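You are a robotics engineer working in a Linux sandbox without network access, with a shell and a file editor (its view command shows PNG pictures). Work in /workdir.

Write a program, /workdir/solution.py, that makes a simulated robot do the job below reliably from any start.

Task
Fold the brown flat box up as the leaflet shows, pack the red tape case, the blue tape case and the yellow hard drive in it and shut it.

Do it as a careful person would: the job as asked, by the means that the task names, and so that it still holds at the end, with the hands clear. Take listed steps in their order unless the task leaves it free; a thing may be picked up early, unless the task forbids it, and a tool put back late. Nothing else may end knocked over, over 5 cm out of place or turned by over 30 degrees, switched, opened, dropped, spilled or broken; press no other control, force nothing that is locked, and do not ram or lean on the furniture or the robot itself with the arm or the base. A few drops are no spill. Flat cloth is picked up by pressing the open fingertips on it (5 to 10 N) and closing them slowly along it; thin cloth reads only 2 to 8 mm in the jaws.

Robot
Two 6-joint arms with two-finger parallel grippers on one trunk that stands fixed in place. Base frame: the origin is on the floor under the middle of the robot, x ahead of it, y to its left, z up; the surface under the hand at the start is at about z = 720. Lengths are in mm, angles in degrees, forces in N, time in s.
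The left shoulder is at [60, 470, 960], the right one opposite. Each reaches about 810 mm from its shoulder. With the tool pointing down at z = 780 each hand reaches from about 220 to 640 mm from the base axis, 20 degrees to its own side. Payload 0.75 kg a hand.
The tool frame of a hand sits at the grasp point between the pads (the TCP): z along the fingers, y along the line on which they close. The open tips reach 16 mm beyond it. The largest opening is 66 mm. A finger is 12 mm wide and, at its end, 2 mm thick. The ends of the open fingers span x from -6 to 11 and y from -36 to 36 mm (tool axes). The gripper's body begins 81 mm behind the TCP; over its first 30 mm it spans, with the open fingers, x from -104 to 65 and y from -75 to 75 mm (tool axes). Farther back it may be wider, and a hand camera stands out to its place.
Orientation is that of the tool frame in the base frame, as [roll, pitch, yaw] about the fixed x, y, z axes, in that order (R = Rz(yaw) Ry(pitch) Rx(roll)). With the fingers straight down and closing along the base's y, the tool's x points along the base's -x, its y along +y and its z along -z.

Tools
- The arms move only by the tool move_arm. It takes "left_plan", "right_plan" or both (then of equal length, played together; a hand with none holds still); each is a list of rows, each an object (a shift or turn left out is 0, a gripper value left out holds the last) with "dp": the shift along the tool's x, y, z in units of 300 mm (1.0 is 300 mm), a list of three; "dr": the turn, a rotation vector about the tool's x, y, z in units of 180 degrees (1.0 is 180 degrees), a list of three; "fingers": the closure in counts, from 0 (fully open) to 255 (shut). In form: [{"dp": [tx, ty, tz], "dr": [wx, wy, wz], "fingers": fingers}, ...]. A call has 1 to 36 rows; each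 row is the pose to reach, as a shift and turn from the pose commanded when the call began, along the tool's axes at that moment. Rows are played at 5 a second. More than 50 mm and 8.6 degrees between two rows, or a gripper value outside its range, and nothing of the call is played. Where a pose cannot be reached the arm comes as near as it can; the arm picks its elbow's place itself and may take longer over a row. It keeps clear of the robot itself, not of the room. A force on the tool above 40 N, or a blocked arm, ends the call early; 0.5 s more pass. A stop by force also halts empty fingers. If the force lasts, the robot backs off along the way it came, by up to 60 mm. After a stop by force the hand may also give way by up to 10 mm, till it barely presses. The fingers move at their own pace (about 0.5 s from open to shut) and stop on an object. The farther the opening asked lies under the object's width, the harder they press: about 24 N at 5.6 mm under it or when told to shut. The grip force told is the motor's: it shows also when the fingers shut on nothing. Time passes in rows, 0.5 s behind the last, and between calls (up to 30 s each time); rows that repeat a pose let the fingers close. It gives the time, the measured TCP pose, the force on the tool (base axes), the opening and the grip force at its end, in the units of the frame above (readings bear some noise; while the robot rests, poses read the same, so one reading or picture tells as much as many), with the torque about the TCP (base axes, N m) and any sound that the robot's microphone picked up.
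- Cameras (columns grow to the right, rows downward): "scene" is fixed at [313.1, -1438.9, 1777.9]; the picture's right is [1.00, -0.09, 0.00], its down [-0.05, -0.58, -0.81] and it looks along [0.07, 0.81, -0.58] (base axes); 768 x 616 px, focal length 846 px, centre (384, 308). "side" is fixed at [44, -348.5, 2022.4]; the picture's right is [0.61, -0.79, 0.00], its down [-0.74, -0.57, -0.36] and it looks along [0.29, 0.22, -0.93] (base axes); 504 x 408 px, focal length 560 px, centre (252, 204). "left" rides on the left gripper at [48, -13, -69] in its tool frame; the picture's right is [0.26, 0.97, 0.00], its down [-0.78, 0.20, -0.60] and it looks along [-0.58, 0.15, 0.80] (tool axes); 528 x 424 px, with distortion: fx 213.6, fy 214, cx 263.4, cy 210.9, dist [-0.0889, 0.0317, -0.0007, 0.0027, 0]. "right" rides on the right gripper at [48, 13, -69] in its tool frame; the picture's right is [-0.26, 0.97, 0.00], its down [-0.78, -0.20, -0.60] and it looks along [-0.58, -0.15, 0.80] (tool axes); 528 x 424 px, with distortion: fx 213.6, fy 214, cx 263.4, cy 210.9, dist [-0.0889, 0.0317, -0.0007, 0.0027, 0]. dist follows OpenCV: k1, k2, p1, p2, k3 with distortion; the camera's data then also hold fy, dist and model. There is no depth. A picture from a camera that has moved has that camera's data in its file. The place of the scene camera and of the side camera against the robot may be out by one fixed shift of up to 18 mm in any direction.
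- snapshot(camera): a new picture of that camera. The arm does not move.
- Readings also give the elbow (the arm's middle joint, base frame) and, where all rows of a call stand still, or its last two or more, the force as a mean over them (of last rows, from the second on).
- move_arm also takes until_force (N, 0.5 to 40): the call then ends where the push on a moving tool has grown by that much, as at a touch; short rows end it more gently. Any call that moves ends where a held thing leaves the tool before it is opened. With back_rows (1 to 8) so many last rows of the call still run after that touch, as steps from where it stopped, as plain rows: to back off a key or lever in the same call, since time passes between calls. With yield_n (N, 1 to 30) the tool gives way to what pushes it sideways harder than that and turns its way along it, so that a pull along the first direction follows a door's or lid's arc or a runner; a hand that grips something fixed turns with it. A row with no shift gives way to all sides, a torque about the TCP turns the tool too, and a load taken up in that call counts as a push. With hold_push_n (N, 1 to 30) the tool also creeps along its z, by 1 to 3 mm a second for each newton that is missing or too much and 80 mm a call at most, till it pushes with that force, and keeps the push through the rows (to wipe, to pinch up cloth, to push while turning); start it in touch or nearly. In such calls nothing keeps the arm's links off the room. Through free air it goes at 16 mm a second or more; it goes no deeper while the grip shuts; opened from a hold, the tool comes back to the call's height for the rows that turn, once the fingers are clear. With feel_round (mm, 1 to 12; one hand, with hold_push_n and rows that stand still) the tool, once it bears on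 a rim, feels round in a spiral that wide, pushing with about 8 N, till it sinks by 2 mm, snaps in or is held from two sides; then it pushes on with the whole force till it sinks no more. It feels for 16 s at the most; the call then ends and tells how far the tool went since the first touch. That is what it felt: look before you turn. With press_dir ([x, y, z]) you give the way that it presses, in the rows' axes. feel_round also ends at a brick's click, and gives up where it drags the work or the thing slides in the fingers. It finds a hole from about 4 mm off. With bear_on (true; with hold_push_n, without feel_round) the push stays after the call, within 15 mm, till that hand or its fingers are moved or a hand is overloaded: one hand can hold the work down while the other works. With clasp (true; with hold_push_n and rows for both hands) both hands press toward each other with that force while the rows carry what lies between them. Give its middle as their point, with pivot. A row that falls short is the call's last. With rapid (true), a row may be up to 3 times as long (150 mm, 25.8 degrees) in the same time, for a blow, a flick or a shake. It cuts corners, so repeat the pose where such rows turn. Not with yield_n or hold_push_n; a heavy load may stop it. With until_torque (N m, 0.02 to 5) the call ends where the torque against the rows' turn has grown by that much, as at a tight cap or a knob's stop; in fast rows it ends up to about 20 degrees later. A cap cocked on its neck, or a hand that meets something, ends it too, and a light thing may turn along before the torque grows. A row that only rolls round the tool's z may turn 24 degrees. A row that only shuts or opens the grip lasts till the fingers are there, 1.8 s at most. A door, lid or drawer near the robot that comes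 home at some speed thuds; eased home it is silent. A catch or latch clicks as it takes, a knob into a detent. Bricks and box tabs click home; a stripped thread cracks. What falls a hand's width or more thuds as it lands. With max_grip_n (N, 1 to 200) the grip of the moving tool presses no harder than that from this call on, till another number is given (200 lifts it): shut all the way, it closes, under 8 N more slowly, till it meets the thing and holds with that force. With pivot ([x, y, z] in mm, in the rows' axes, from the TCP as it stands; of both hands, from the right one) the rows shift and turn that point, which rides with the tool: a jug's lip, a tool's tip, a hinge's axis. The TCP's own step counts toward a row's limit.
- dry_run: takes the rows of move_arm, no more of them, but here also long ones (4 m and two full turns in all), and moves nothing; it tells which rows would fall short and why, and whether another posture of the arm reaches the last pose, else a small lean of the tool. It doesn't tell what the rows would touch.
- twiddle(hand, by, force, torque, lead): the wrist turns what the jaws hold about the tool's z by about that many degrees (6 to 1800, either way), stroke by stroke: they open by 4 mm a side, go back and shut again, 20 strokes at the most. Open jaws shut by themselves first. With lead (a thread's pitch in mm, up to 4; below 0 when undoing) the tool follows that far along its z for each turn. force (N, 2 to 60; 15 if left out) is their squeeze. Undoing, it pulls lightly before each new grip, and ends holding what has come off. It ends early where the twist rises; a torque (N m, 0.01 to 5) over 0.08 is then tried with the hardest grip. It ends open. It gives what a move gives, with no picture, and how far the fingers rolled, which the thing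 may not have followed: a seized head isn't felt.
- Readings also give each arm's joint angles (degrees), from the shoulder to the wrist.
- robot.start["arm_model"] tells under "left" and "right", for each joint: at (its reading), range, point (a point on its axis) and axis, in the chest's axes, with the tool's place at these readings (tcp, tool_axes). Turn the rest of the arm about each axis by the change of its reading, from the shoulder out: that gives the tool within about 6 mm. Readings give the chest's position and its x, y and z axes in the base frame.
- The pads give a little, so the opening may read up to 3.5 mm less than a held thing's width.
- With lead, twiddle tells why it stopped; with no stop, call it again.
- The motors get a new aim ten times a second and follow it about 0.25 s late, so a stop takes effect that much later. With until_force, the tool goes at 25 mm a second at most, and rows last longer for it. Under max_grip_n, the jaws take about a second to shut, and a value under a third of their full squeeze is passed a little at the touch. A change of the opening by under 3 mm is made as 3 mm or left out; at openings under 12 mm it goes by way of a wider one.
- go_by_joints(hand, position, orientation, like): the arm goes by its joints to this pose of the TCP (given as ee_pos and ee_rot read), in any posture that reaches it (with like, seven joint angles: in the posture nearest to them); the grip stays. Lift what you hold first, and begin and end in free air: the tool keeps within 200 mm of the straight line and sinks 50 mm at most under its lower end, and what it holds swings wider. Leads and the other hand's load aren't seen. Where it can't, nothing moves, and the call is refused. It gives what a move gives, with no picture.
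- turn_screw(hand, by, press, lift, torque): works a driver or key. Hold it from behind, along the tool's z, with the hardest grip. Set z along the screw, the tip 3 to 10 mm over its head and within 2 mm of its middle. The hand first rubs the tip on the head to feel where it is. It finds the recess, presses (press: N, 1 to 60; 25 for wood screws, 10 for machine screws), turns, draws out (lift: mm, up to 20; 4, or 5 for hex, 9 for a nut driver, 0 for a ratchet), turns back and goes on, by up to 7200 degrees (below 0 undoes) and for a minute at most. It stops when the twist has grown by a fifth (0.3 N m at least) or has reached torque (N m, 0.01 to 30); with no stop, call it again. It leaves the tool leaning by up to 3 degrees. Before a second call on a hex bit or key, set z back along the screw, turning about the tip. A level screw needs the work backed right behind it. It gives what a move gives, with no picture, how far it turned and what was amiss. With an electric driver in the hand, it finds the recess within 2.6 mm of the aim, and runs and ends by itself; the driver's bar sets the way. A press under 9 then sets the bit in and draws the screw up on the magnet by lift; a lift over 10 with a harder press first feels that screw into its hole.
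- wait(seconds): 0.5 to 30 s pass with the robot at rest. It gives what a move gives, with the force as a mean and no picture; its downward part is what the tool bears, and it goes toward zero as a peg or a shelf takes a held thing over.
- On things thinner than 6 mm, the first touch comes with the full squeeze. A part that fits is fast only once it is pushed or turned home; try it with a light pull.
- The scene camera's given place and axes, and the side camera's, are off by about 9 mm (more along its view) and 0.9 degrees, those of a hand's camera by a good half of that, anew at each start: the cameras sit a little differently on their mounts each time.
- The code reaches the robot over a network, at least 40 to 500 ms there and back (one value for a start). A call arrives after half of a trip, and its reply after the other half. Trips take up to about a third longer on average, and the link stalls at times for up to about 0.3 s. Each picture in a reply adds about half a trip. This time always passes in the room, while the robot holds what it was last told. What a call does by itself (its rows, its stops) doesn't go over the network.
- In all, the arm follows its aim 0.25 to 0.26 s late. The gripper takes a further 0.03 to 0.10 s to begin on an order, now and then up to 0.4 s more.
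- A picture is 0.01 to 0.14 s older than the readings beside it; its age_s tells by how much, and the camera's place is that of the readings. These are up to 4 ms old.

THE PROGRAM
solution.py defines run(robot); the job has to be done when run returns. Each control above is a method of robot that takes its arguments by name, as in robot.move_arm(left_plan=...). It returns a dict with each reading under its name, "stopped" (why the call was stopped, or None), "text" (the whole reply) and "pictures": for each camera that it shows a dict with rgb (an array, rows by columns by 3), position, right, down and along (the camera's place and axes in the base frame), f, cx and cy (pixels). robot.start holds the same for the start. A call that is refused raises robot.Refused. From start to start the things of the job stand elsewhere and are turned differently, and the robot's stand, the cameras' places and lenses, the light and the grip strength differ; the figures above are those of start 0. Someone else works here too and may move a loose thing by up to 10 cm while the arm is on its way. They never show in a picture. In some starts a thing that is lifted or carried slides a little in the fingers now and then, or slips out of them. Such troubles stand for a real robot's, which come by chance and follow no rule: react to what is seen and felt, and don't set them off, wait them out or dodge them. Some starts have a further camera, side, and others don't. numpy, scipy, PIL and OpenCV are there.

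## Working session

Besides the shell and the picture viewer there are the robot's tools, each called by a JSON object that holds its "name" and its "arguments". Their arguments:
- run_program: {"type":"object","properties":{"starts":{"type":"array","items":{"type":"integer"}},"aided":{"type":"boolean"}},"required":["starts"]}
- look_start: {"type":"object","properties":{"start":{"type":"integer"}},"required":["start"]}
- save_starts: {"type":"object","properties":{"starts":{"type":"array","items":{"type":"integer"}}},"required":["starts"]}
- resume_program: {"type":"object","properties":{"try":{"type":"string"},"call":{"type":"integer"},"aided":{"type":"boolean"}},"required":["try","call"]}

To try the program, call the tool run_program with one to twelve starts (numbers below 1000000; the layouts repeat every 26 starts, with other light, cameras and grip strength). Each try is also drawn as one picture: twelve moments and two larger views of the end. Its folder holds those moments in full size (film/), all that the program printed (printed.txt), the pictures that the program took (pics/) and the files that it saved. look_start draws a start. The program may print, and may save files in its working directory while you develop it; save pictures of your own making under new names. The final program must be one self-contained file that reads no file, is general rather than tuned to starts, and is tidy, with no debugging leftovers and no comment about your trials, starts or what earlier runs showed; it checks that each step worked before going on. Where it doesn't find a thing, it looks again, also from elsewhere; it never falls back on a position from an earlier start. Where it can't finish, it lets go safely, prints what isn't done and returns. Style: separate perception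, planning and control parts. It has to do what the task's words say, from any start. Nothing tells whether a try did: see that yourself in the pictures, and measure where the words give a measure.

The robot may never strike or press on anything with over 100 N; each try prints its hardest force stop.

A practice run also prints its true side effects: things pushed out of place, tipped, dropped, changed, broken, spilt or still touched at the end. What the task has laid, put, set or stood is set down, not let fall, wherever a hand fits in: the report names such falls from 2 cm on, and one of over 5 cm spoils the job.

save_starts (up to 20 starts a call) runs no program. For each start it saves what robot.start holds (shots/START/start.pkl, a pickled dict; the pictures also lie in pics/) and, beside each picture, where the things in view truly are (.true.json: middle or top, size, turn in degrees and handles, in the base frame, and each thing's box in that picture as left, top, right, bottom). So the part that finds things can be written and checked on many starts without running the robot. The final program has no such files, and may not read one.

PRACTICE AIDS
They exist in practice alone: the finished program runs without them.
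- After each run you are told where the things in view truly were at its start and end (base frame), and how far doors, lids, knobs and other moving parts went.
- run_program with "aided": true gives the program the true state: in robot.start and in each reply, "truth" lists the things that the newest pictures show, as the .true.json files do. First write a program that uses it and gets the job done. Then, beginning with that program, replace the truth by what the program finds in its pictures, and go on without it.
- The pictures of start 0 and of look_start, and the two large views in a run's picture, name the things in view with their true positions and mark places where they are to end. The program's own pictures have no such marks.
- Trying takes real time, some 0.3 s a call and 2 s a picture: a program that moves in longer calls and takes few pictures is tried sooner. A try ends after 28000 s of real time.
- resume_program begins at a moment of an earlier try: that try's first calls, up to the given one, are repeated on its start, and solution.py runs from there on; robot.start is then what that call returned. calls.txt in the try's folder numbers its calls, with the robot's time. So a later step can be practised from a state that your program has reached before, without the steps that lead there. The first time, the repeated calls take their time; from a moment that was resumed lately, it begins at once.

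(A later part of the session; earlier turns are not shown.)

```bash
cd /workdir; ls; wc -l src/*; cat solution.py; ls dev
```

```text
dev
pics
runs
shots
solution.py
src
start0
viz
    32 src/00_head.py
   141 src/10_geometry.py
   148 src/20_arms.py
   158 src/30_box.py
   170 src/40_views.py
   317 src/42_shapes.py
   214 src/45_eyes.py
   461 src/50_motions.py
   312 src/55_choice.py
   221 src/60_control.py
   307 src/70_hands.py
   327 src/80_fold.py
   112 src/85_pack.py
    21 src/90_run.py
  2941 total
import sys; sys.path.insert(0,'/workdir/dev')
from harness import *
@guard
def run(robot): chain_of(setup(robot))
__pycache__
box.py
build.py
calib.py
cam.py
cl.sh
clear.py
ctl.py
data.py
dry.py
e1.py
e2.py
e3.py
e4.py
e5.py
e6.py
ed.py
emu.py
exp.py
f1.py
f2.py
f3.py
f4.py
f5.py
f6.py
fit0.pkl
fit0.py
fit1.py
fit2.py
fit3.py
fit4.py
fit5.py
g1.py
g2.py
g3.py
g4.py
g5.py
h1.py
harness.py
kin.py
last.sh
layouts.py
lr.sh
m1.py
m2.py
m3.py
mont.py
mp_.py
p0.py
p1.py
pv.py
see.py
show.sh
skills.py
sol.py
t.py
t1.py
t10.py
t11.py
t12.py
t13.py
t14.py
t15.py
t16.py
t17.py
t2.py
t3.py
t4.py
t5.py
t6.py
t7.py
t8.py
t9.py
t_find.py
t_leaf.py
t_ortho.py
t_sag.py
t_vary.py
topv.py
v1.py
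v2.py
v3.py
why.py
x1.py
```

```bash
cd /workdir/src; cat 00_head.py 30_box.py 40_views.py
```

```text
"""Folds a flat mailer box up, packs three things in it and shuts it, with two soft arms.

The file has five parts: models (geometry, arms, box), perception, planning, control, and the job.
Lengths are in mm, angles in degrees, forces in N.
"""
import contextlib
import copy
import functools
import heapq
import itertools
import re
from dataclasses import dataclass, field, replace
from typing import NamedTuple

import cv2
import numpy as np
from scipy.ndimage import maximum_filter
from scipy.optimize import least_squares
from scipy.spatial.distance import cdist
from scipy.spatial.transform import Rotation


class Mishap(Exception):
    """A step did not go as planned; it may be tried again after a fresh look."""


class OutOfReach(Mishap):
    """No motion for a step is within the arms' reach."""


class Stuck(Exception):
    """The job cannot go on."""
# ======================================================================================================
# Models: the box and the scene
# ======================================================================================================

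CARD = 3.0


class Panel(NamedTuple):
    """A panel of the blank, in the box's frame: origin under the floor's middle, y toward the lid."""
    parent: str
    hinge: tuple            # a point of its crease
    axis: tuple             # folding up turns it about this direction
    outline: np.ndarray     # anticlockwise, as it lies in the flat blank


def _panels():
    mirrored = lambda half: [(-x, y) for x, y in reversed(half)]
    whole = lambda half: np.array(half + mirrored(half), float)
    panels = {
        "floor": Panel("", (0, 0), (1, 0), whole([(101.5, -76.5), (101.5, 76.5)])),
        "front": Panel("floor", (0, -76.5), (-1, 0), whole([(102.8, -119.4), (102.8, -76.5)])),
        "top": Panel("front", (0, -119.4), (-1, 0), whole([(99.1, -126.3), (99.5, -119.4)])),
        "inner": Panel("top", (0, -126.3), (-1, 0), whole([(39.5, -167), (40, -169.9), (73, -169.9), (73.5, -167),
                                                           (96.3, -167), (99.1, -126.3)])),
        "back": Panel("floor", (0, 76.5), (1, 0), whole([(102.8, 76.5), (102.8, 119.6)])),
        "lid": Panel("back", (0, 119.6), (1, 0), whole([(97, 119.6), (97, 262.5)])),
        "tuck": Panel("lid", (0, 262.5), (1, 0), whole([(92.5, 262.5), (81, 299.2)])),
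    }
    side = [(101.5, -73.2), (145, -73.2), (145, 73.2), (101.5, 73.2)]
    front_ear = [(105, -73.2), (105, -128.7), (132.8, -128.7), (143.1, -109), (143.1, -73.2)]
    back_ear = [(105, 73.2), (143.1, 73.2), (143.1, 104.7), (133.2, 124.7), (105, 124.7)]
    wing = [(97, 125.5), (104.5, 127.6), (111.2, 131.8), (117.6, 138.6), (123.3, 147.1), (128.4, 156),
            (132.6, 165.6), (132.6, 244.1), (97, 257.8)]
    for sign, name in ((1, "right"), (-1, "left")):
        own = lambda half: np.array(half if sign > 0 else mirrored(half), float)
        panels[name + " side"] = Panel("floor", (sign * 101.5, 0), (0, -sign), own(side))
        panels[name + " front ear"] = Panel(name + " side", (0, -73.2), (-1, 0), own(front_ear))
        panels[name + " back ear"] = Panel(name + " side", (0, 73.2), (1, 0), own(back_ear))
        panels[name + " wing"] = Panel("lid", (sign * 97, 0), (0, -sign), own(wing))
    return panels


PANELS = _panels()
CREASES = [name for name in PANELS if name != "floor"]
EARS = [name for name in PANELS if name.endswith("ear")]
WALLS = ("left side", "right side", "front", "inner")
WALL = 44.5                 # height of the standing walls
TAB = 2.9                   # so far the tabs stand out from the inner wall


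def carried_by(*creases):
    """The panels that move when these creases bend."""
    names = []
    for name in CREASES:
        if name in creases or PANELS[name].parent in names:
            names.append(name)
    return names


def crease_frame(name, along=0.0):
    """A frame under a crease of the flat blank: x out over the flap, y along the crease, z up."""
    panel = PANELS[name]
    y = -np.array([*panel.axis, 0.0])
    return pose(np.array([*panel.hinge, 0.0]) + np.abs(y) * along, np.column_stack([np.cross(y, UP), y, UP]))


def flap_length(name):
    """From a crease to the free edge of its flap. The wall top is taken together with the inner wall."""
    frame = crease_frame(name)
    outline = PANELS["inner" if name == "top" else name].outline
    return ((outline - frame[:2, 3]) @ frame[:2, 0]).max() - TAB * (name == "top")


def panel_poses(angles):
    """For each panel, the move that takes it from the flat blank to where it is folded."""
    poses = {"floor": np.eye(4)}
    for name in CREASES:
        panel = PANELS[name]
        point = np.array([*panel.hinge, CARD / 2])
        R = from_rotvec(np.array([*panel.axis, 0.0]) * angles[name])
        poses[name] = poses[panel.parent] @ pose(point - R @ point, R)
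    return poses


ITEM_SIZES = {"red tape case": (79.0, 54.0, 16.0), "blue tape case": (79.0, 54.0, 16.0),
              "yellow hard drive": (90.0, 48.0, 16.0)}
BOARD = 12.0                # the thickness of the work board


def item_block(name, foot):
    """The block of an item, from the pose of the middle of its underside."""
    half = np.array(ITEM_SIZES[name]) / 2
    return Block(foot @ pose(UP * half[2]), half)


class Clutter(NamedTuple):
    """The low things on the table, as a map of the distance to the nearest of them."""
    corner: np.ndarray
    room: np.ndarray
    PITCH, HEIGHT = 2.5, 13.0

    def distance(self, points):
        cells = np.clip((points[..., :2] - self.corner) / self.PITCH + 0.5, 0, np.array(self.room.shape) - 1).astype(int)
        return np.hypot(self.room[cells[..., 0], cells[..., 1]], np.maximum(points[..., 2] - TABLE - self.HEIGHT, 0))


@dataclass
class Scene:
    """What is known of the things on the table."""
    box: np.ndarray = field(default_factory=lambda: np.eye(4))
    angles: dict = field(default_factory=lambda: dict.fromkeys(CREASES, 0.0))
    worked: set = field(default_factory=set)        # creases that may have moved since the box was flat
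    fast: set = field(default_factory=set)          # creases that cannot move any more
    items: dict = field(default_factory=dict)       # name: pose of the middle of its underside
    packed: list = field(default_factory=list)
    bystanders: dict = field(default_factory=dict)  # name: block or map of something that has to stay where it is
    edge: float = 190.0                             # the x at which the table begins

    def bend(self, name):
        """The angle of a flap. The two creases of the narrow wall top count as one."""
        return self.angles[name] + self.angles["inner"] * (name == "top")

    def panel_blocks(self, names):
        poses, blocks = panel_poses(self.angles), []
        for name in names:
            low, high = PANELS[name].outline.min(0), PANELS[name].outline.max(0)
            blocks.append(Block(self.box @ poses[name] @ pose([*(low + high) / 2, CARD / 2]),
                                np.array([*(high - low) / 2, CARD / 2])))
        return blocks

    def move_box(self, box):
        for name in self.packed:
            self.items[name] = box @ inv(self.box) @ self.items[name]
        self.box = box

    def within_box(self, point):
        return bool((np.abs(apply(inv(self.box), [*point[:2], TABLE])[:2]) < [100, 75]).all())

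    def set_item(self, name, foot):
        self.items[name] = foot
        self.packed[:] = [other for other in self.packed if other != name] + [name] * self.within_box(foot[:, 3])

    def on_board(self):
        """The items that lie on the work board, the one nearest to its middle first."""
        board = self.bystanders.get("board")
        names = [name for name, T in self.items.items() if board and board.distance(T[:3, 3]) < 6]
        return sorted(names, key=lambda name: apart(board.pose, self.items[name])[0])

    def move_board(self, move):
        self.items.update({name: move @ self.items[name] for name in self.on_board()})
        self.bystanders["board"] = self.bystanders["board"]._replace(pose=move @ self.bystanders["board"].pose)

    def pose_of(self, item=None):
        return self.box if item is None else self.items[item]

    def obstacles(self):
        loose = {name: item_block(name, T) for name, T in self.items.items() if name not in self.packed}
        return {**self.bystanders, **loose}
# ======================================================================================================
# Perception: pictures, and two ways to find a known shape in them
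# ======================================================================================================

def ramp(x, low, high):
    return np.clip((x - low) / (high - low), 0, 1)


class View:
    """A picture freed of distortion, the pose of its camera, and maps (0 to 1) of what its pixels look like."""

    def __init__(self, name, picture, camera, grey):
        self.name, self.camera = name, camera
        self.slack = np.repeat([1.5, 0.35] if name in SIDES else [1.2, 0.03], 3)     # how well that pose is known
        distortion, self.centre = np.array(picture.get("dist", np.zeros(5))), np.array([picture["cx"], picture["cy"]]) - 0.5
        self.focal = picture["f"] * (0.94 if distortion.any() else 1.0)
        lens = lambda fx, fy: np.array([[fx, 0, self.centre[0]], [0, fy, self.centre[1]], [0, 0, 1]])
        rgba = np.dstack([picture["rgb"], np.ones(picture["rgb"].shape[:2])]).astype("f4")
        rgba = cv2.undistort(rgba, lens(picture["f"], picture.get("fy", picture["f"])), distortion, None, lens(self.focal, self.focal))
        red, green, blue, filled = cv2.split(cv2.GaussianBlur(rgba, (0, 0), 0.8))
        self.known = cv2.erode((filled > 0.99).astype("f4"), np.ones((5, 5)), borderValue=0)
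        self.channels = red, green, blue
        self.light, self.lit = 0.6 * red + 0.4 * green, ramp(np.maximum(red, blue), 22, 45)
        self.tint = np.log(np.dstack([(red + 6) / (green + 6), (green + 6) / (blue + 6)])) - np.float32(grey)
        x, y = cv2.split(self.tint)
        self.colours = {"red": ramp(x - 1.2 * np.abs(y), 0.12, 0.35) * self.lit,
                        "blue": ramp(-x - y, 0.16, 0.4) * ramp(-y, 0.05, 0.15) * self.lit,
                        "yellow": ramp(y - 1.6 * np.abs(x), 0.22, 0.42) * self.lit}
        self.card = ramp(0.5 * x + 0.87 * y, 0.07, 0.17) * ramp(y - 0.35 * x, 0, 0.08) * (1 - self.colours["yellow"]) * self.lit
        level = np.percentile(self.light[self.card > 0.8], 70) if (self.card > 0.8).sum() > 500 else 190.0
        self.white = ramp(self.light / level, 0.75, 0.95) * ramp(np.hypot(x, y), 0.16, 0.1)
        self.shade = ramp(self.light / level, 0.4, 0.2)
        self.foreign = cv2.dilate(np.max([self.white, *self.colours.values()], 0), np.ones((3, 3)))
        self.hide([], 0)

    def pixels(self, local):
        """Where points, given in the camera's frame, lie in the picture."""
        return local[..., :2] * (self.focal / np.maximum(local[..., 2:], 1e-3)) + self.centre

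    def project(self, points):
        return self.pixels(apply(inv(self.camera), points))

    def sample(self, image, pixels):
        """The values of a map at some pixels; zero outside the picture."""
        rows = np.clip(pixels, -9, 9999).astype("f4").reshape(len(pixels), -1, 2) if pixels.size else None
        return np.zeros(pixels.shape[:-1]) if rows is None else cv2.remap(image, rows, None, cv2.INTER_LINEAR).reshape(pixels.shape[:-1])

    def hide(self, solids, margin):
        """Marks as unknown what lies behind the convex hulls of some sets of points, with a margin in pixels."""
        free = np.ones(self.known.shape, "u1")
        for points in solids:
            local = apply(inv(self.camera), points)
            front, behind = local[local[:, 2] > 8][:, None], local[local[:, 2] <= 8]
            if len(front):
                cuts = front + (behind - front) * (front[..., 2:] - 8) / (front[..., 2:] - behind[:, 2:])
                pixels = self.pixels(np.vstack([front[:, 0], cuts.reshape(-1, 3)]))
                cv2.fillConvexPoly(free, cv2.convexHull(pixels.round().astype("i4")), 0)
        self.known = self.known * cv2.erode(free, cv2.getStructuringElement(cv2.MORPH_ELLIPSE, (2 * margin + 1,) * 2))
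        self.plain = self.known * ramp(self.foreign, 0.8, 0.5)      # either the box or what it stands on
        self.bare = self.plain * (self.lit - self.card)
        self.dull = np.maximum(self.bare, self.plain * self.shade)      # not card that faces the light

    def slopes(self, image, pixels, normals, offsets):
        """How a map falls across some edges, at several distances from them; and its mean there."""
        across = np.concatenate([offsets[:1] - [1, 0.5], offsets, offsets[-1:] + [0.5, 1]])
        places = pixels[:, None] + across[:, None] * normals[:, None]
        along = 2 * normals[:, None, ::-1] * [1, -1]
        profile = sum(self.sample(image, places + k * along) for k in (-1, 0, 1)) / 3
        return profile[:, :-4] - profile[:, 4:], (profile[:, :-4] + profile[:, 4:]) / 2


class Probe(NamedTuple):
    """Points that ride on a thing, and the map of a view that tells how well each pixel suits them."""
    view: View
    points: np.ndarray
    suits: np.ndarray


def search(probes, middle, spans, steps, play=0):
    """The level place (x, y, yaw) near a middle at which the probes collect the most, and how much that is.

    The views may disagree on the place by 'play' steps.
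    """
    xs, ys, yaws = (m + np.arange(-(span // step), span // step + 1) * step for m, span, step in zip(middle, spans, steps))
    shifts, totals = grid(xs, ys, [TABLE]).reshape(len(xs), len(ys), 3), {}
    for view, points, suits in probes:
        moved = apply(inv(view.camera), shifts).reshape(-1, 1, 3).astype("f4")
        for row, yaw in zip(totals.setdefault(view, np.zeros((len(yaws), len(moved)))), yaws if len(points) else ()):
            row += view.sample(suits, view.pixels(moved + (points @ rz(yaw).T @ view.camera[:3, :3]).astype("f4"))).sum(1)
    totals = np.reshape(list(totals.values()), (-1, len(yaws), len(xs), len(ys)))
    total = (0.2 * totals + 0.8 * maximum_filter(totals, (1, 1, 2 * play + 1, 2 * play + 1))).sum(0)
    turn, i, j = np.unravel_index(total.argmax(), total.shape)
    return np.array([*shifts[i, j, :2], yaws[turn]]), total.max()


class Edges(NamedTuple):
    """The points of a thing's edges that a camera sees, in the frames of the thing's parts.

    Each has three places: on the edge, a little farther along it with the outside to the right, and across the rim.
    """
    part: np.ndarray
    places: np.ndarray

    def at(self, poses):
        T = poses[self.part]
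        return self.places @ T[:, :3, :3].transpose(0, 2, 1) + T[:, None, :3, 3]

    def drawn(self, view, poses):
        """In a picture: their pixels, their outward normals, their lengths, and the widths of their rims."""
        pixels, onward, beyond = view.project(self.at(poses)).transpose(1, 0, 2)
        lengths = np.linalg.norm(onward - pixels, axis=1) + 1e-9
        normals = (onward - pixels)[:, ::-1] * [-1, 1] / lengths[:, None]
        return pixels, normals, lengths, np.maximum(((beyond - pixels) * normals).sum(1), 0)


class Fit(NamedTuple):
    x: np.ndarray
    cameras: list               # the corrected pose of each view's camera
    information: np.ndarray     # of the pictures, on x and then on each camera's six numbers
    spread: np.ndarray          # how well x is known
    found: int                  # edge points that agree with the pictures
    sought: int

    @property
    def merit(self):
        return 2 * self.found - self.sought


def match(shape, view, x, reach):
    """The visible edges of a shape, and for each the edge of the picture that lies within a reach (mm) of it."""
    poses = shape.poses(x)
    edges = shape.edges(poses, view)
    pixels, normals, lengths, rims = edges.drawn(view, poses)
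    scale = view.focal / np.maximum(apply(inv(view.camera), edges.at(poses)[:, 0])[:, 2], 30)
    reaches = np.clip(reach * scale, 2.0, 30.0)
    offsets = np.arange(-np.ceil(reaches.max(initial=2)), np.ceil(reaches.max(initial=2)) + 0.1, 0.5)
    strength = shape.strength(view, pixels, normals, rims, offsets)
    rows, best = np.arange(len(pixels)), (strength * ramp(np.abs(offsets) / reaches[:, None], 1.6, 0.4)).argmax(1)
    before, peak, after = (strength[rows, np.clip(best + k, 0, len(offsets) - 1)] for k in (-1, 0, 1))
    offset = offsets[best] + np.clip((before - after) / np.minimum(before - 2 * peak + after, -1e-6), -2, 2) / 4
    noise = np.hypot(np.hypot(0.3, 0.35 * scale), (reaches - 2) / 4)
    return edges, pixels + offset[:, None] * normals, normals, ramp(peak, 0.25, 1) * np.minimum(lengths / 3, 1), noise


def fit(shape, views, x, spread, reaches):
    """Moves the numbers x of a shape, and each camera a little, until the shape's edges lie on those in the views."""
    count, views = len(x), [copy.copy(view) for view in views]
    given, prior = [view.camera for view in views], np.concatenate([spread] + [view.slack for view in views]) ** -2.0
    change = np.zeros(len(prior))
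    for reach in reaches:
        matches = [match(shape, view, x + change[:count], reach) for view in views]
        for _ in range(3):
            here, *nudged = (shape.poses(x + change[:count] + step) for step in np.vstack([np.zeros(count), np.eye(count) * 0.01]))
            H, pull, found = np.zeros((len(prior), len(prior))), prior * change, 0
            for index, (view, (edges, aims, normals, weights, noise)) in enumerate(zip(views, matches)):
                points, J = edges.at(here)[:, 0], np.zeros((len(aims), len(prior)))
                local = apply(inv(view.camera), points)
                error = ((view.pixels(local) - aims) * normals).sum(1) / noise
                slope = np.column_stack([normals, -(normals * local[:, :2]).sum(1) / local[:, 2]]) * (view.focal / local[:, 2] / noise)[:, None]
                for column, poses in enumerate(nudged):
                    J[:, column] = ((edges.at(poses)[:, 0] - points) @ view.camera[:3, :3] * slope).sum(1) / 0.01
                J[:, count + 6 * index:][:, :6] = -np.hstack([slope, np.radians(np.cross(local, slope))])
                share = weights / (1 + (error / 1.5) ** 2) / 8      # neighbouring points err together
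                H, pull = H + J.T @ (J * share[:, None]), pull + J.T @ (share * error)
                found += int(((np.abs(error) < 2.5) & (weights > 0.2)).sum())
            change -= np.linalg.solve(H + np.diag(prior), pull)
            for view, camera, shift in zip(views, given, change[count:].reshape(-1, 6)):
                view.camera = camera @ shift_of(shift)
    return Fit(x + change[:count], [view.camera for view in views], H, np.diag(np.linalg.inv(H + np.diag(prior)))[:count] ** 0.5,
               found, sum(len(aims) for _, aims, *_ in matches))
```

```bash
cd /workdir/src; cat 42_shapes.py
```

```text
# ======================================================================================================
# Perception: how the box and the other things look
# ======================================================================================================

NAMES = list(PANELS)
CHART_CORNER = np.array([-160, -190])


def _chart():
    """For each square millimetre of the flat blank, the index of its panel, or -1."""
    cells = grid(range(320), range(510), [0])[:, :2] + CHART_CORNER + 0.5
    return np.max([np.where(inside(PANELS[name].outline, cells), index, -1) for index, name in enumerate(NAMES)], 0).reshape(320, 510)


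CHART = _chart()


def panel_at(points):
    cells = np.clip(points[..., :2] - CHART_CORNER, 0, np.array(CHART.shape) - 1).astype(int)
    return CHART[cells[..., 0], cells[..., 1]]


def along_outline(outline, pitch):
    """Points along a polygon, and its direction there."""
    legs = [(a, b, int(np.linalg.norm(b - a) / pitch)) for a, b in zip(outline, np.roll(outline, -1, 0))]
    return np.array([[a + (b - a) * (i + 0.5) / n, unit(b - a)] for a, b, n in legs for i in range(n)]).transpose(1, 0, 2)


def _panel_rims():
    """Points round every panel: its index, the place, the direction, and the panel whose crease it lies on or 0."""
    rims = []
    for index, name in enumerate(NAMES):
        for point, way in zip(*along_outline(PANELS[name].outline, 6)):
            other = panel_at(point + 1.3 * way[::-1] * [1, -1])
            crease = other if PANELS[NAMES[other]].parent == name else index * (PANELS[name].parent == NAMES[other])
            rims.append((index, [*point, 0], [*way, 0], crease * (other >= 0)))
    return [np.array(column) for column in zip(*rims)]


RIM_PANEL, RIM_POINTS, RIM_WAYS, RIM_CREASE = _panel_rims()
RIM_OUT = np.cross(RIM_WAYS, UP)
FACE_POINTS = np.array([point for point in grid(np.arange(-137, 138, 9.8), np.arange(-161, 295, 9.8), [CARD / 2])
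                        if len(set(panel_at(point + grid((-2.5, 2.5), (-2.5, 2.5), [0])))) == 1 and panel_at(point) >= 0])
FACE_PANEL = panel_at(FACE_POINTS)


def on_panels(poses, panels, points):
    return np.einsum("nij,nj->ni", poses[panels, :3, :3], points) + poses[panels, :3, 3]


def behind_card(poses, eye, points, farthest=0.999):
    """For each point, whether the line of sight to it passes through a panel."""
    eyes = np.einsum("pji,pj->pi", poses[:, :3, :3], eye - poses[:, :3, 3])[:, None]
    rays = (points - eye) @ poses[:, :3, :3]
    share = (CARD / 2 - eyes[..., 2]) / np.where(rays[..., 2] == 0, 1e-9, rays[..., 2])
    return ((panel_at(eyes + share[..., None] * rays) == np.arange(len(poses))[:, None]) & (share > 0) & (share < farthest)).any(0)


class BoxShape:
    """The box in pictures. Its numbers are its place and the angles of its creases."""

    def __init__(self, trusted=NAMES):
        self.trusted = np.isin(RIM_PANEL, [NAMES.index(name) for name in trusted])

    @staticmethod
    def numbers(scene):
        return np.array([*place_of(scene.box), *(scene.angles[name] for name in CREASES)])

    @staticmethod
    def poses(x):
        return lying(x[:3]) @ np.array(list(panel_poses(dict(zip(CREASES, x[3:]))).values()))

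    def edges(self, poses, view):
        """The edges of the faces that are turned to the camera. A crease shows as an edge once it is bent."""
        eye, parents = view.camera[:3, 3], [NAMES.index(PANELS[name].parent or name) for name in NAMES]
        bends = np.degrees(np.arccos(np.clip((poses[:, :3, 2] * poses[parents, :3, 2]).sum(1), -1, 1)))[RIM_CREASE]
        upper = (((eye - poses[:, :3, 3]) * poses[:, :3, 2]).sum(1) > CARD / 2)[RIM_PANEL, None]
        near = RIM_POINTS + UP * CARD * upper - RIM_OUT * np.minimum(bends, 90)[:, None] / 60 * np.where(upper, 1, -0.5)
        beyond = near - UP * CARD * np.where(upper, 1, -1) * (RIM_CREASE == 0)[:, None]
        chosen = np.flatnonzero(self.trusted & ((RIM_CREASE == 0) | (bends > np.where(upper[:, 0], 55, 25))))
        points = on_panels(poses, RIM_PANEL[chosen], (near - RIM_OUT)[chosen])
        shown = view.sample(view.plain, view.project(points)) > 0.9
        chosen = chosen[shown][~behind_card(poses, eye, points[shown])]
        return Edges(RIM_PANEL[chosen], np.stack([near, near + RIM_WAYS * np.where(upper, 3, -3), beyond], 1)[chosen])

    @staticmethod
    def strength(view, pixels, normals, rims, offsets):
        """The rim of corrugated card is dark: the light falls at its inner side, and may rise again at its outer one."""
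        fall, inner = view.slopes(view.light, pixels, normals, offsets)
        drop, outer = view.slopes(view.light, pixels + rims[:, None] * normals, normals, offsets)
        return (np.maximum(fall, 0) + np.maximum(-drop, 0)) / ((inner + outer).mean(1, keepdims=True) / 2 + 35) / 0.135

    def agreement(self, x, views):
        """How strongly the views speak for the trusted panels being as x has them."""
        poses, total = self.poses(x), 0.0
        chosen = np.isin(FACE_PANEL, RIM_PANEL[self.trusted])
        faces, fronts = on_panels(poses, FACE_PANEL[chosen], FACE_POINTS[chosen]), poses[FACE_PANEL[chosen], :3, 2]
        for view in views:
            edges = self.edges(poses, view)
            pixels, normals, lengths, rims = edges.drawn(view, poses)
            strength = self.strength(view, pixels, normals, rims, np.arange(-1, 1.1, 0.5) if view.name in SIDES else np.arange(-0.5, 0.6, 0.5))
            _, cell, sharing = np.unique((pixels // 3) @ [1, 4096], return_inverse=True, return_counts=True)
            cut = (edges.places[:, 0] != edges.places[:, 2]).any(1)
            total += (ramp(strength.max(1), 0.2, 1) - np.where(cut, 0.4, 0.25)) @ (np.minimum(lengths / 2, 1) / sharing[cell])
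            sights, pixels = view.camera[:3, 3] - faces, view.project(faces)
            facing = (sights * fronts).sum(1) / np.linalg.norm(sights, axis=1)
            bright = (np.sign(facing) * fronts[:, 2] > 0.6) & ~behind_card(poses, view.camera[:3, 3], faces)
            total -= 0.8 * np.where(bright, view.sample(view.dull, pixels), view.sample(view.bare, pixels)) @ np.abs(facing)
        return total

    def probes(self, x, views, margin):
        """Points on the card have to look like card, and those beside its outline must not."""
        poses, home, probes = self.poses(x), inv(lying(x[:3])), []
        rim = np.flatnonzero(self.trusted)[::3]
        inner, outer = (on_panels(poses, RIM_PANEL[rim], (RIM_POINTS + UP * CARD / 2 + RIM_OUT * out)[rim]) for out in (-margin, margin))
        for view in views:
            within, beside = (behind_card(poses, view.camera[:3, 3], points, np.inf) for points in (inner, outer))
            probes += [Probe(view, apply(home, inner[within & ~beside]), view.card * view.plain - view.bare),
                       Probe(view, apply(home, inner[within & beside][::3]), -2 * view.bare),
                       Probe(view, apply(home, outer[~beside]), -view.card * view.plain)]
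        return probes


BODY = ["floor", "left side", "right side", "back"]     # these panels stay as they are when a flap springs back


def find_box(shape, views, x, spans):
    """The numbers of the box after a search for its place, within some spans of where x has it, and their score."""
    place, _ = search(shape.probes(x, views, 9), x[:3], spans, (9, 9, 4))
    x = np.concatenate([place, x[3:]])
    place, total = search(shape.probes(x, views, 3.5), place, (9, 9, 5), (3, 3, 1.25))
    return np.concatenate([place, x[3:]]), total


def seen_by(views, found):
    """The views with their cameras where a fit has put them."""
    views = [copy.copy(view) for view in views]
    for view, camera in zip(views, found.cameras):
        view.camera = camera
    return views


def locate_box(views, x, trusted):
    """The fit of the trusted panels to the views, near where x has the box or else farther off. None if there is none."""
    shape, spread = BoxShape(trusted), np.array([20, 20, 5] + [2] * len(CREASES))
    for spans in (None, (27, 27, 8), (135, 135, 40)):
        start = find_box(shape, views, x, spans)[0] if spans else x
        found = fit(shape, views, start, spread, (8, 4, 2))
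        if found.found > max(40, 0.44 * found.sought) and (spans or np.abs(found.x - x)[:3].max() < 4):
            return found
    return None


SCAN_STEPS = {"back": 1.4, "lid": 1.6, "front": 2.5}    # long panels need finer steps than 4 degrees


def scan_crease(views, x, name, span, doubt):
    """The angle of a crease at which the views agree best with what it carries, and its lead over any other peak.

    It lies within a span of the angle in x, and leaving that by more than the doubt has a cost.
    """
    shape, index, step = BoxShape(carried_by(name)), 3 + CREASES.index(name), SCAN_STEPS.get(name, 4.0)
    angles = x[index] + np.arange(-(span // step), span // step + 1) * step
    angles = angles[(angles > (-64 if name in EARS else -6)) & (angles < 128) | (angles == x[index])]
    scores = np.array([shape.agreement(np.where(np.arange(len(x)) == index, angle, x), views) for angle in angles])
    scores = np.convolve(np.pad(scores, 1, "edge"), [0.2, 0.6, 0.2], "valid") - np.log1p(((angles - x[index]) / doubt) ** 2)
    best = scores.argmax()
    return angles[best], scores[best] - scores[np.abs(angles - angles[best]) > 18].max(initial=-99)


def read_creases(views, guesses, touched, loose):
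    """The numbers that suit the views best, from some guesses, and the least lead among the touched creases."""
    moved, readings = [name for name in carried_by(*touched) if name in touched or name in EARS], []
    for x in np.array(guesses):
        leads = {}
        for name in moved * min(len(moved), 2):
            x[3 + CREASES.index(name)], leads[name] = scan_crease(views, x, name, 180 if name in touched and name not in leads else 34, 25 if name in touched else 8)
        readings.append((BoxShape().agreement(x, views) - 2 * len(readings), min(map(leads.get, touched), default=99), x))
    _, lead, x = max(readings, key=lambda reading: reading[0])
    for name in CREASES:
        if name in loose and name not in moved:
            x[3 + CREASES.index(name)], _ = scan_crease(views, x, name, (12 if name in SCAN_STEPS else 24) if touched else 180, 2)
    return x, lead


def plate_probes(view, outline, lay, margin, face, beside):
    """Probes for a flat face: points within its outline and points beside it, laid in place by a pose."""
    points, ways = (np.pad(part, ((0, 0), (0, 1))) for part in along_outline(outline, outline.max() / 5))
    out = np.cross(ways, UP) * margin
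    return [Probe(view, apply(lay, np.vstack([points - out, points[::2] * 0.5])), face * view.known),
            Probe(view, apply(lay, points + out), beside * view.known)]


def rectangle(length, width):
    return np.array([[1, -1], [1, 1], [-1, 1], [-1, -1]]) * [length / 2, width / 2]


class ItemShape:
    """An item in pictures. Its numbers are its place, the height of its underside, and two tilts."""

    def __init__(self, name, panels):
        self.colour, self.size, self.panels = name.split()[0], np.array(ITEM_SIZES[name]), panels
        self.top = grid(np.linspace(-0.45, 0.45, 9), np.linspace(-0.45, 0.45, 7), [1]) * self.size
        self.looks = {}

    @staticmethod
    def poses(x):
        return (lying(x[:3], x[3]) @ pose(R=ry(x[4]) @ rx(x[5])))[None]

    def look(self, view):
        """Two maps of the item's top, which is not as dark as its sides: its colour with all that this encloses, and
        that together with any white, which may be its label."""
        if (key := id(view.tint)) not in self.looks:
            colour, light = view.colours[self.colour], view.channels[2 * (self.colour == "blue")]
            bright = ramp(light / (np.percentile(light[colour > 0.8], 60) if (colour > 0.8).sum() > 30 else 100), 0.3, 0.9)
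            outlines = cv2.findContours((colour > 0.5).astype("u1"), cv2.RETR_EXTERNAL, cv2.CHAIN_APPROX_SIMPLE)[0]
            enclosed = cv2.erode(cv2.drawContours(np.zeros_like(colour), outlines, -1, 1, cv2.FILLED), np.ones((3, 3)))
            holes = enclosed * cv2.dilate(enclosed * (colour < 0.5), np.ones((5, 5)))
            whole = cv2.morphologyEx(np.minimum(colour + view.white, 1), cv2.MORPH_CLOSE, np.ones((5, 5)))
            self.looks[key] = [np.maximum(part * bright, holes) for part in (colour, whole)]
        return self.looks[key]

    def edges(self, poses, view):
        points, ways = (np.pad(part, ((0, 0), (0, 1))) for part in along_outline(rectangle(*self.size[:2]), 4))
        points = points + UP * self.size[2]
        there = apply(poses[0], points)
        chosen = (view.sample(view.known, view.project(there)) > 0.9) & ~behind_card(self.panels, view.camera[:3, 3], there)
        return Edges(np.zeros(chosen.sum(), int), np.stack([points, points + 3 * ways, points], 1)[chosen])

    def strength(self, view, pixels, normals, rims, offsets):
        coloured, whole = (view.slopes(part, pixels, normals, offsets)[0] for part in self.look(view))
        return np.maximum(0.7 * coloured, whole) / 0.45

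    def probes(self, views, margin):
        probes = []
        for view in views:
            colour, (coloured, whole) = view.colours[self.colour], self.look(view)
            face = np.max([colour, coloured, 0.3 * view.white], 0) - 0.6 * view.lit * (1 - whole)
            probes += plate_probes(view, rectangle(*self.size[:2]), pose(UP * 22), margin, face, -colour)
        return probes

    def find(self, views, guesses, middle, spans):
        """The best fit from some guessed places and from a search round a middle."""
        def best_from(places):
            spread = np.array([10, 10, 8, 8, 3, 3])
            fits = [fit(self, views, np.array([*place, TABLE + 7, 0, 0]), spread, (9, 5, 3, 2)) for place in places]
            return max(fits, key=lambda found: found.merit)

        rough = [search(self.probes(views, 7), [*middle, yaw], (*spans, 40), (10, 10, 20))[0] for yaw in (0, 90)]
        found = best_from(guesses + [search(self.probes(views, 3), place, (12, 12, 20), (3, 3, 4))[0] for place in rough])
        if found.found < 0.85 * found.sought:
            steps = [(0, 0, 0)] + [(*heading(found.x[2] + turn) * 15, 0) for turn in range(0, 360, 90)]
            found = best_from(found.x[:3] + np.array(steps))
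        return found

    def levelled(self, views, found, support):
        """The fit of an item that lies level on a support at this height, unless the views speak against that."""
        spread = np.array([10, 10, 8, 0.3, 0.2, 0.2])
        level = fit(self, views, np.array([*found.x[:3], support, 0, 0]), spread, (9, 5, 3, 2))
        return level if level.merit > found.merit - 0.25 * found.sought else found

    def shown(self, views, found):
        top = apply(self.poses(found.x)[0], self.top)
        colour = max(view.sample(view.colours[self.colour], view.project(top)).mean() for view in views)
        return found.found > max(25, 0.55 * found.sought) and colour > 0.15


LEAFLET = (420.0, 297.0)
LEAFLET_LAY = pose(R=rx(60)) @ pose([0, LEAFLET[1] / 2, 0])     # it leans back from its lower edge, toward +y


def find_leaflet(views, near):
    """The block of the bright leaflet that stands on the table; None if no view shows it."""
    def probes(margin):
        return [probe for view in views for bright in [view.light * (1 - 0.5 * view.card) / 255]
                for probe in plate_probes(view, rectangle(*LEAFLET), LEAFLET_LAY, margin, bright - 0.3, 0.3 - np.maximum(bright, 0.3))]

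    place, _ = search(probes(25), [near[0] + 150, near[1], -90], (260, 400, 100), (20, 20, 10))
    place, _ = search(probes(10), place, (24, 24, 10), (6, 6, 2))
    place, total = search(probes(4), place, (6, 6, 2), (2, 2, 0.7))
    half = np.array([LEAFLET[0] / 2 + 4, LEAFLET[1] / 2 + 4, 20])
    return Block(lying(place) @ LEAFLET_LAY @ pose([0, 0, 3 - half[2]]), half) if total > 4 else None


def find_edge(views):
    """The x of the table's near edge: the last straight step in colour that the views agree on."""
    xs, ys, steps = np.arange(180.0, 300, 3), np.arange(-540, 260, 8), []
    for view in views:
        pixels = view.project(grid(xs, ys, [TABLE]).reshape(len(xs), len(ys), 3))
        shades = np.log([view.sample(channel, pixels) + 8 for channel in view.channels])
        shades[:, view.sample(view.known, pixels) < 0.99] = np.nan
        steps.append(np.abs(shades[:, 4:] - shades[:, :-4]).max(0))
    rows = [row[np.isfinite(row)] for row in np.hstack(steps)]
    return max([Scene.edge] + [x - 6 for x, row in zip(xs[2:], rows) if len(row) > 25 and np.median(row) > 0.16])


def find_bystanders(views, edge, items):
    """Whatever lies on the grey table, as the views show it in the main: the board under the items, and the rest."""
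    xs, ys = np.arange(edge + 10, 820, Clutter.PITCH), np.arange(-760, 560, Clutter.PITCH)
    cells, votes, voters = grid(xs, ys, [TABLE + 6]).reshape(len(xs), len(ys), 3), 0.0, 1e-9
    for view in views:
        marked = np.maximum(ramp(np.linalg.norm(view.tint, axis=2), 0.17, 0.27) * view.lit, view.white)
        pixels, local = view.project(cells), apply(inv(view.camera), cells)
        sharpness = np.minimum(view.focal * (view.camera[2, 3] - TABLE) / (local ** 2).sum(2), 0.6)
        weight = view.sample(view.known, pixels) * sharpness ** 2
        votes, voters = votes + weight * cv2.dilate(view.sample(marked, pixels), np.ones((3, 3))), voters + weight
    taken = cv2.morphologyEx((votes > 0.45 * np.maximum(voters, 0.03)).astype("u1"), cv2.MORPH_CLOSE, np.ones((5, 5)))
    filled, found = np.zeros_like(taken), {}
    for outline in map(cv2.convexHull, cv2.findContours(taken, cv2.RETR_EXTERNAL, cv2.CHAIN_APPROX_SIMPLE)[0]):
        corners = cells[outline[:, 0, 1], outline[:, 0, 0], :2]
        middle, size, yaw = cv2.minAreaRect(corners.astype("f4"))
        if 3e4 < np.prod(size) < 5.5e4 and any(inside(corners, T[:2, 3]) for T in items):
            found["board"] = Block(lying([*middle, yaw], TABLE + BOARD / 2), np.array([*size, BOARD]) / 2)
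        elif cv2.contourArea(outline) > 12:
            cv2.fillConvexPoly(filled, outline, 1)
    room = cv2.distanceTransform(1 - filled, cv2.DIST_L2, 5) * Clutter.PITCH
    return {**found, "clutter": Clutter(cells[0, 0, :2], room)}
```

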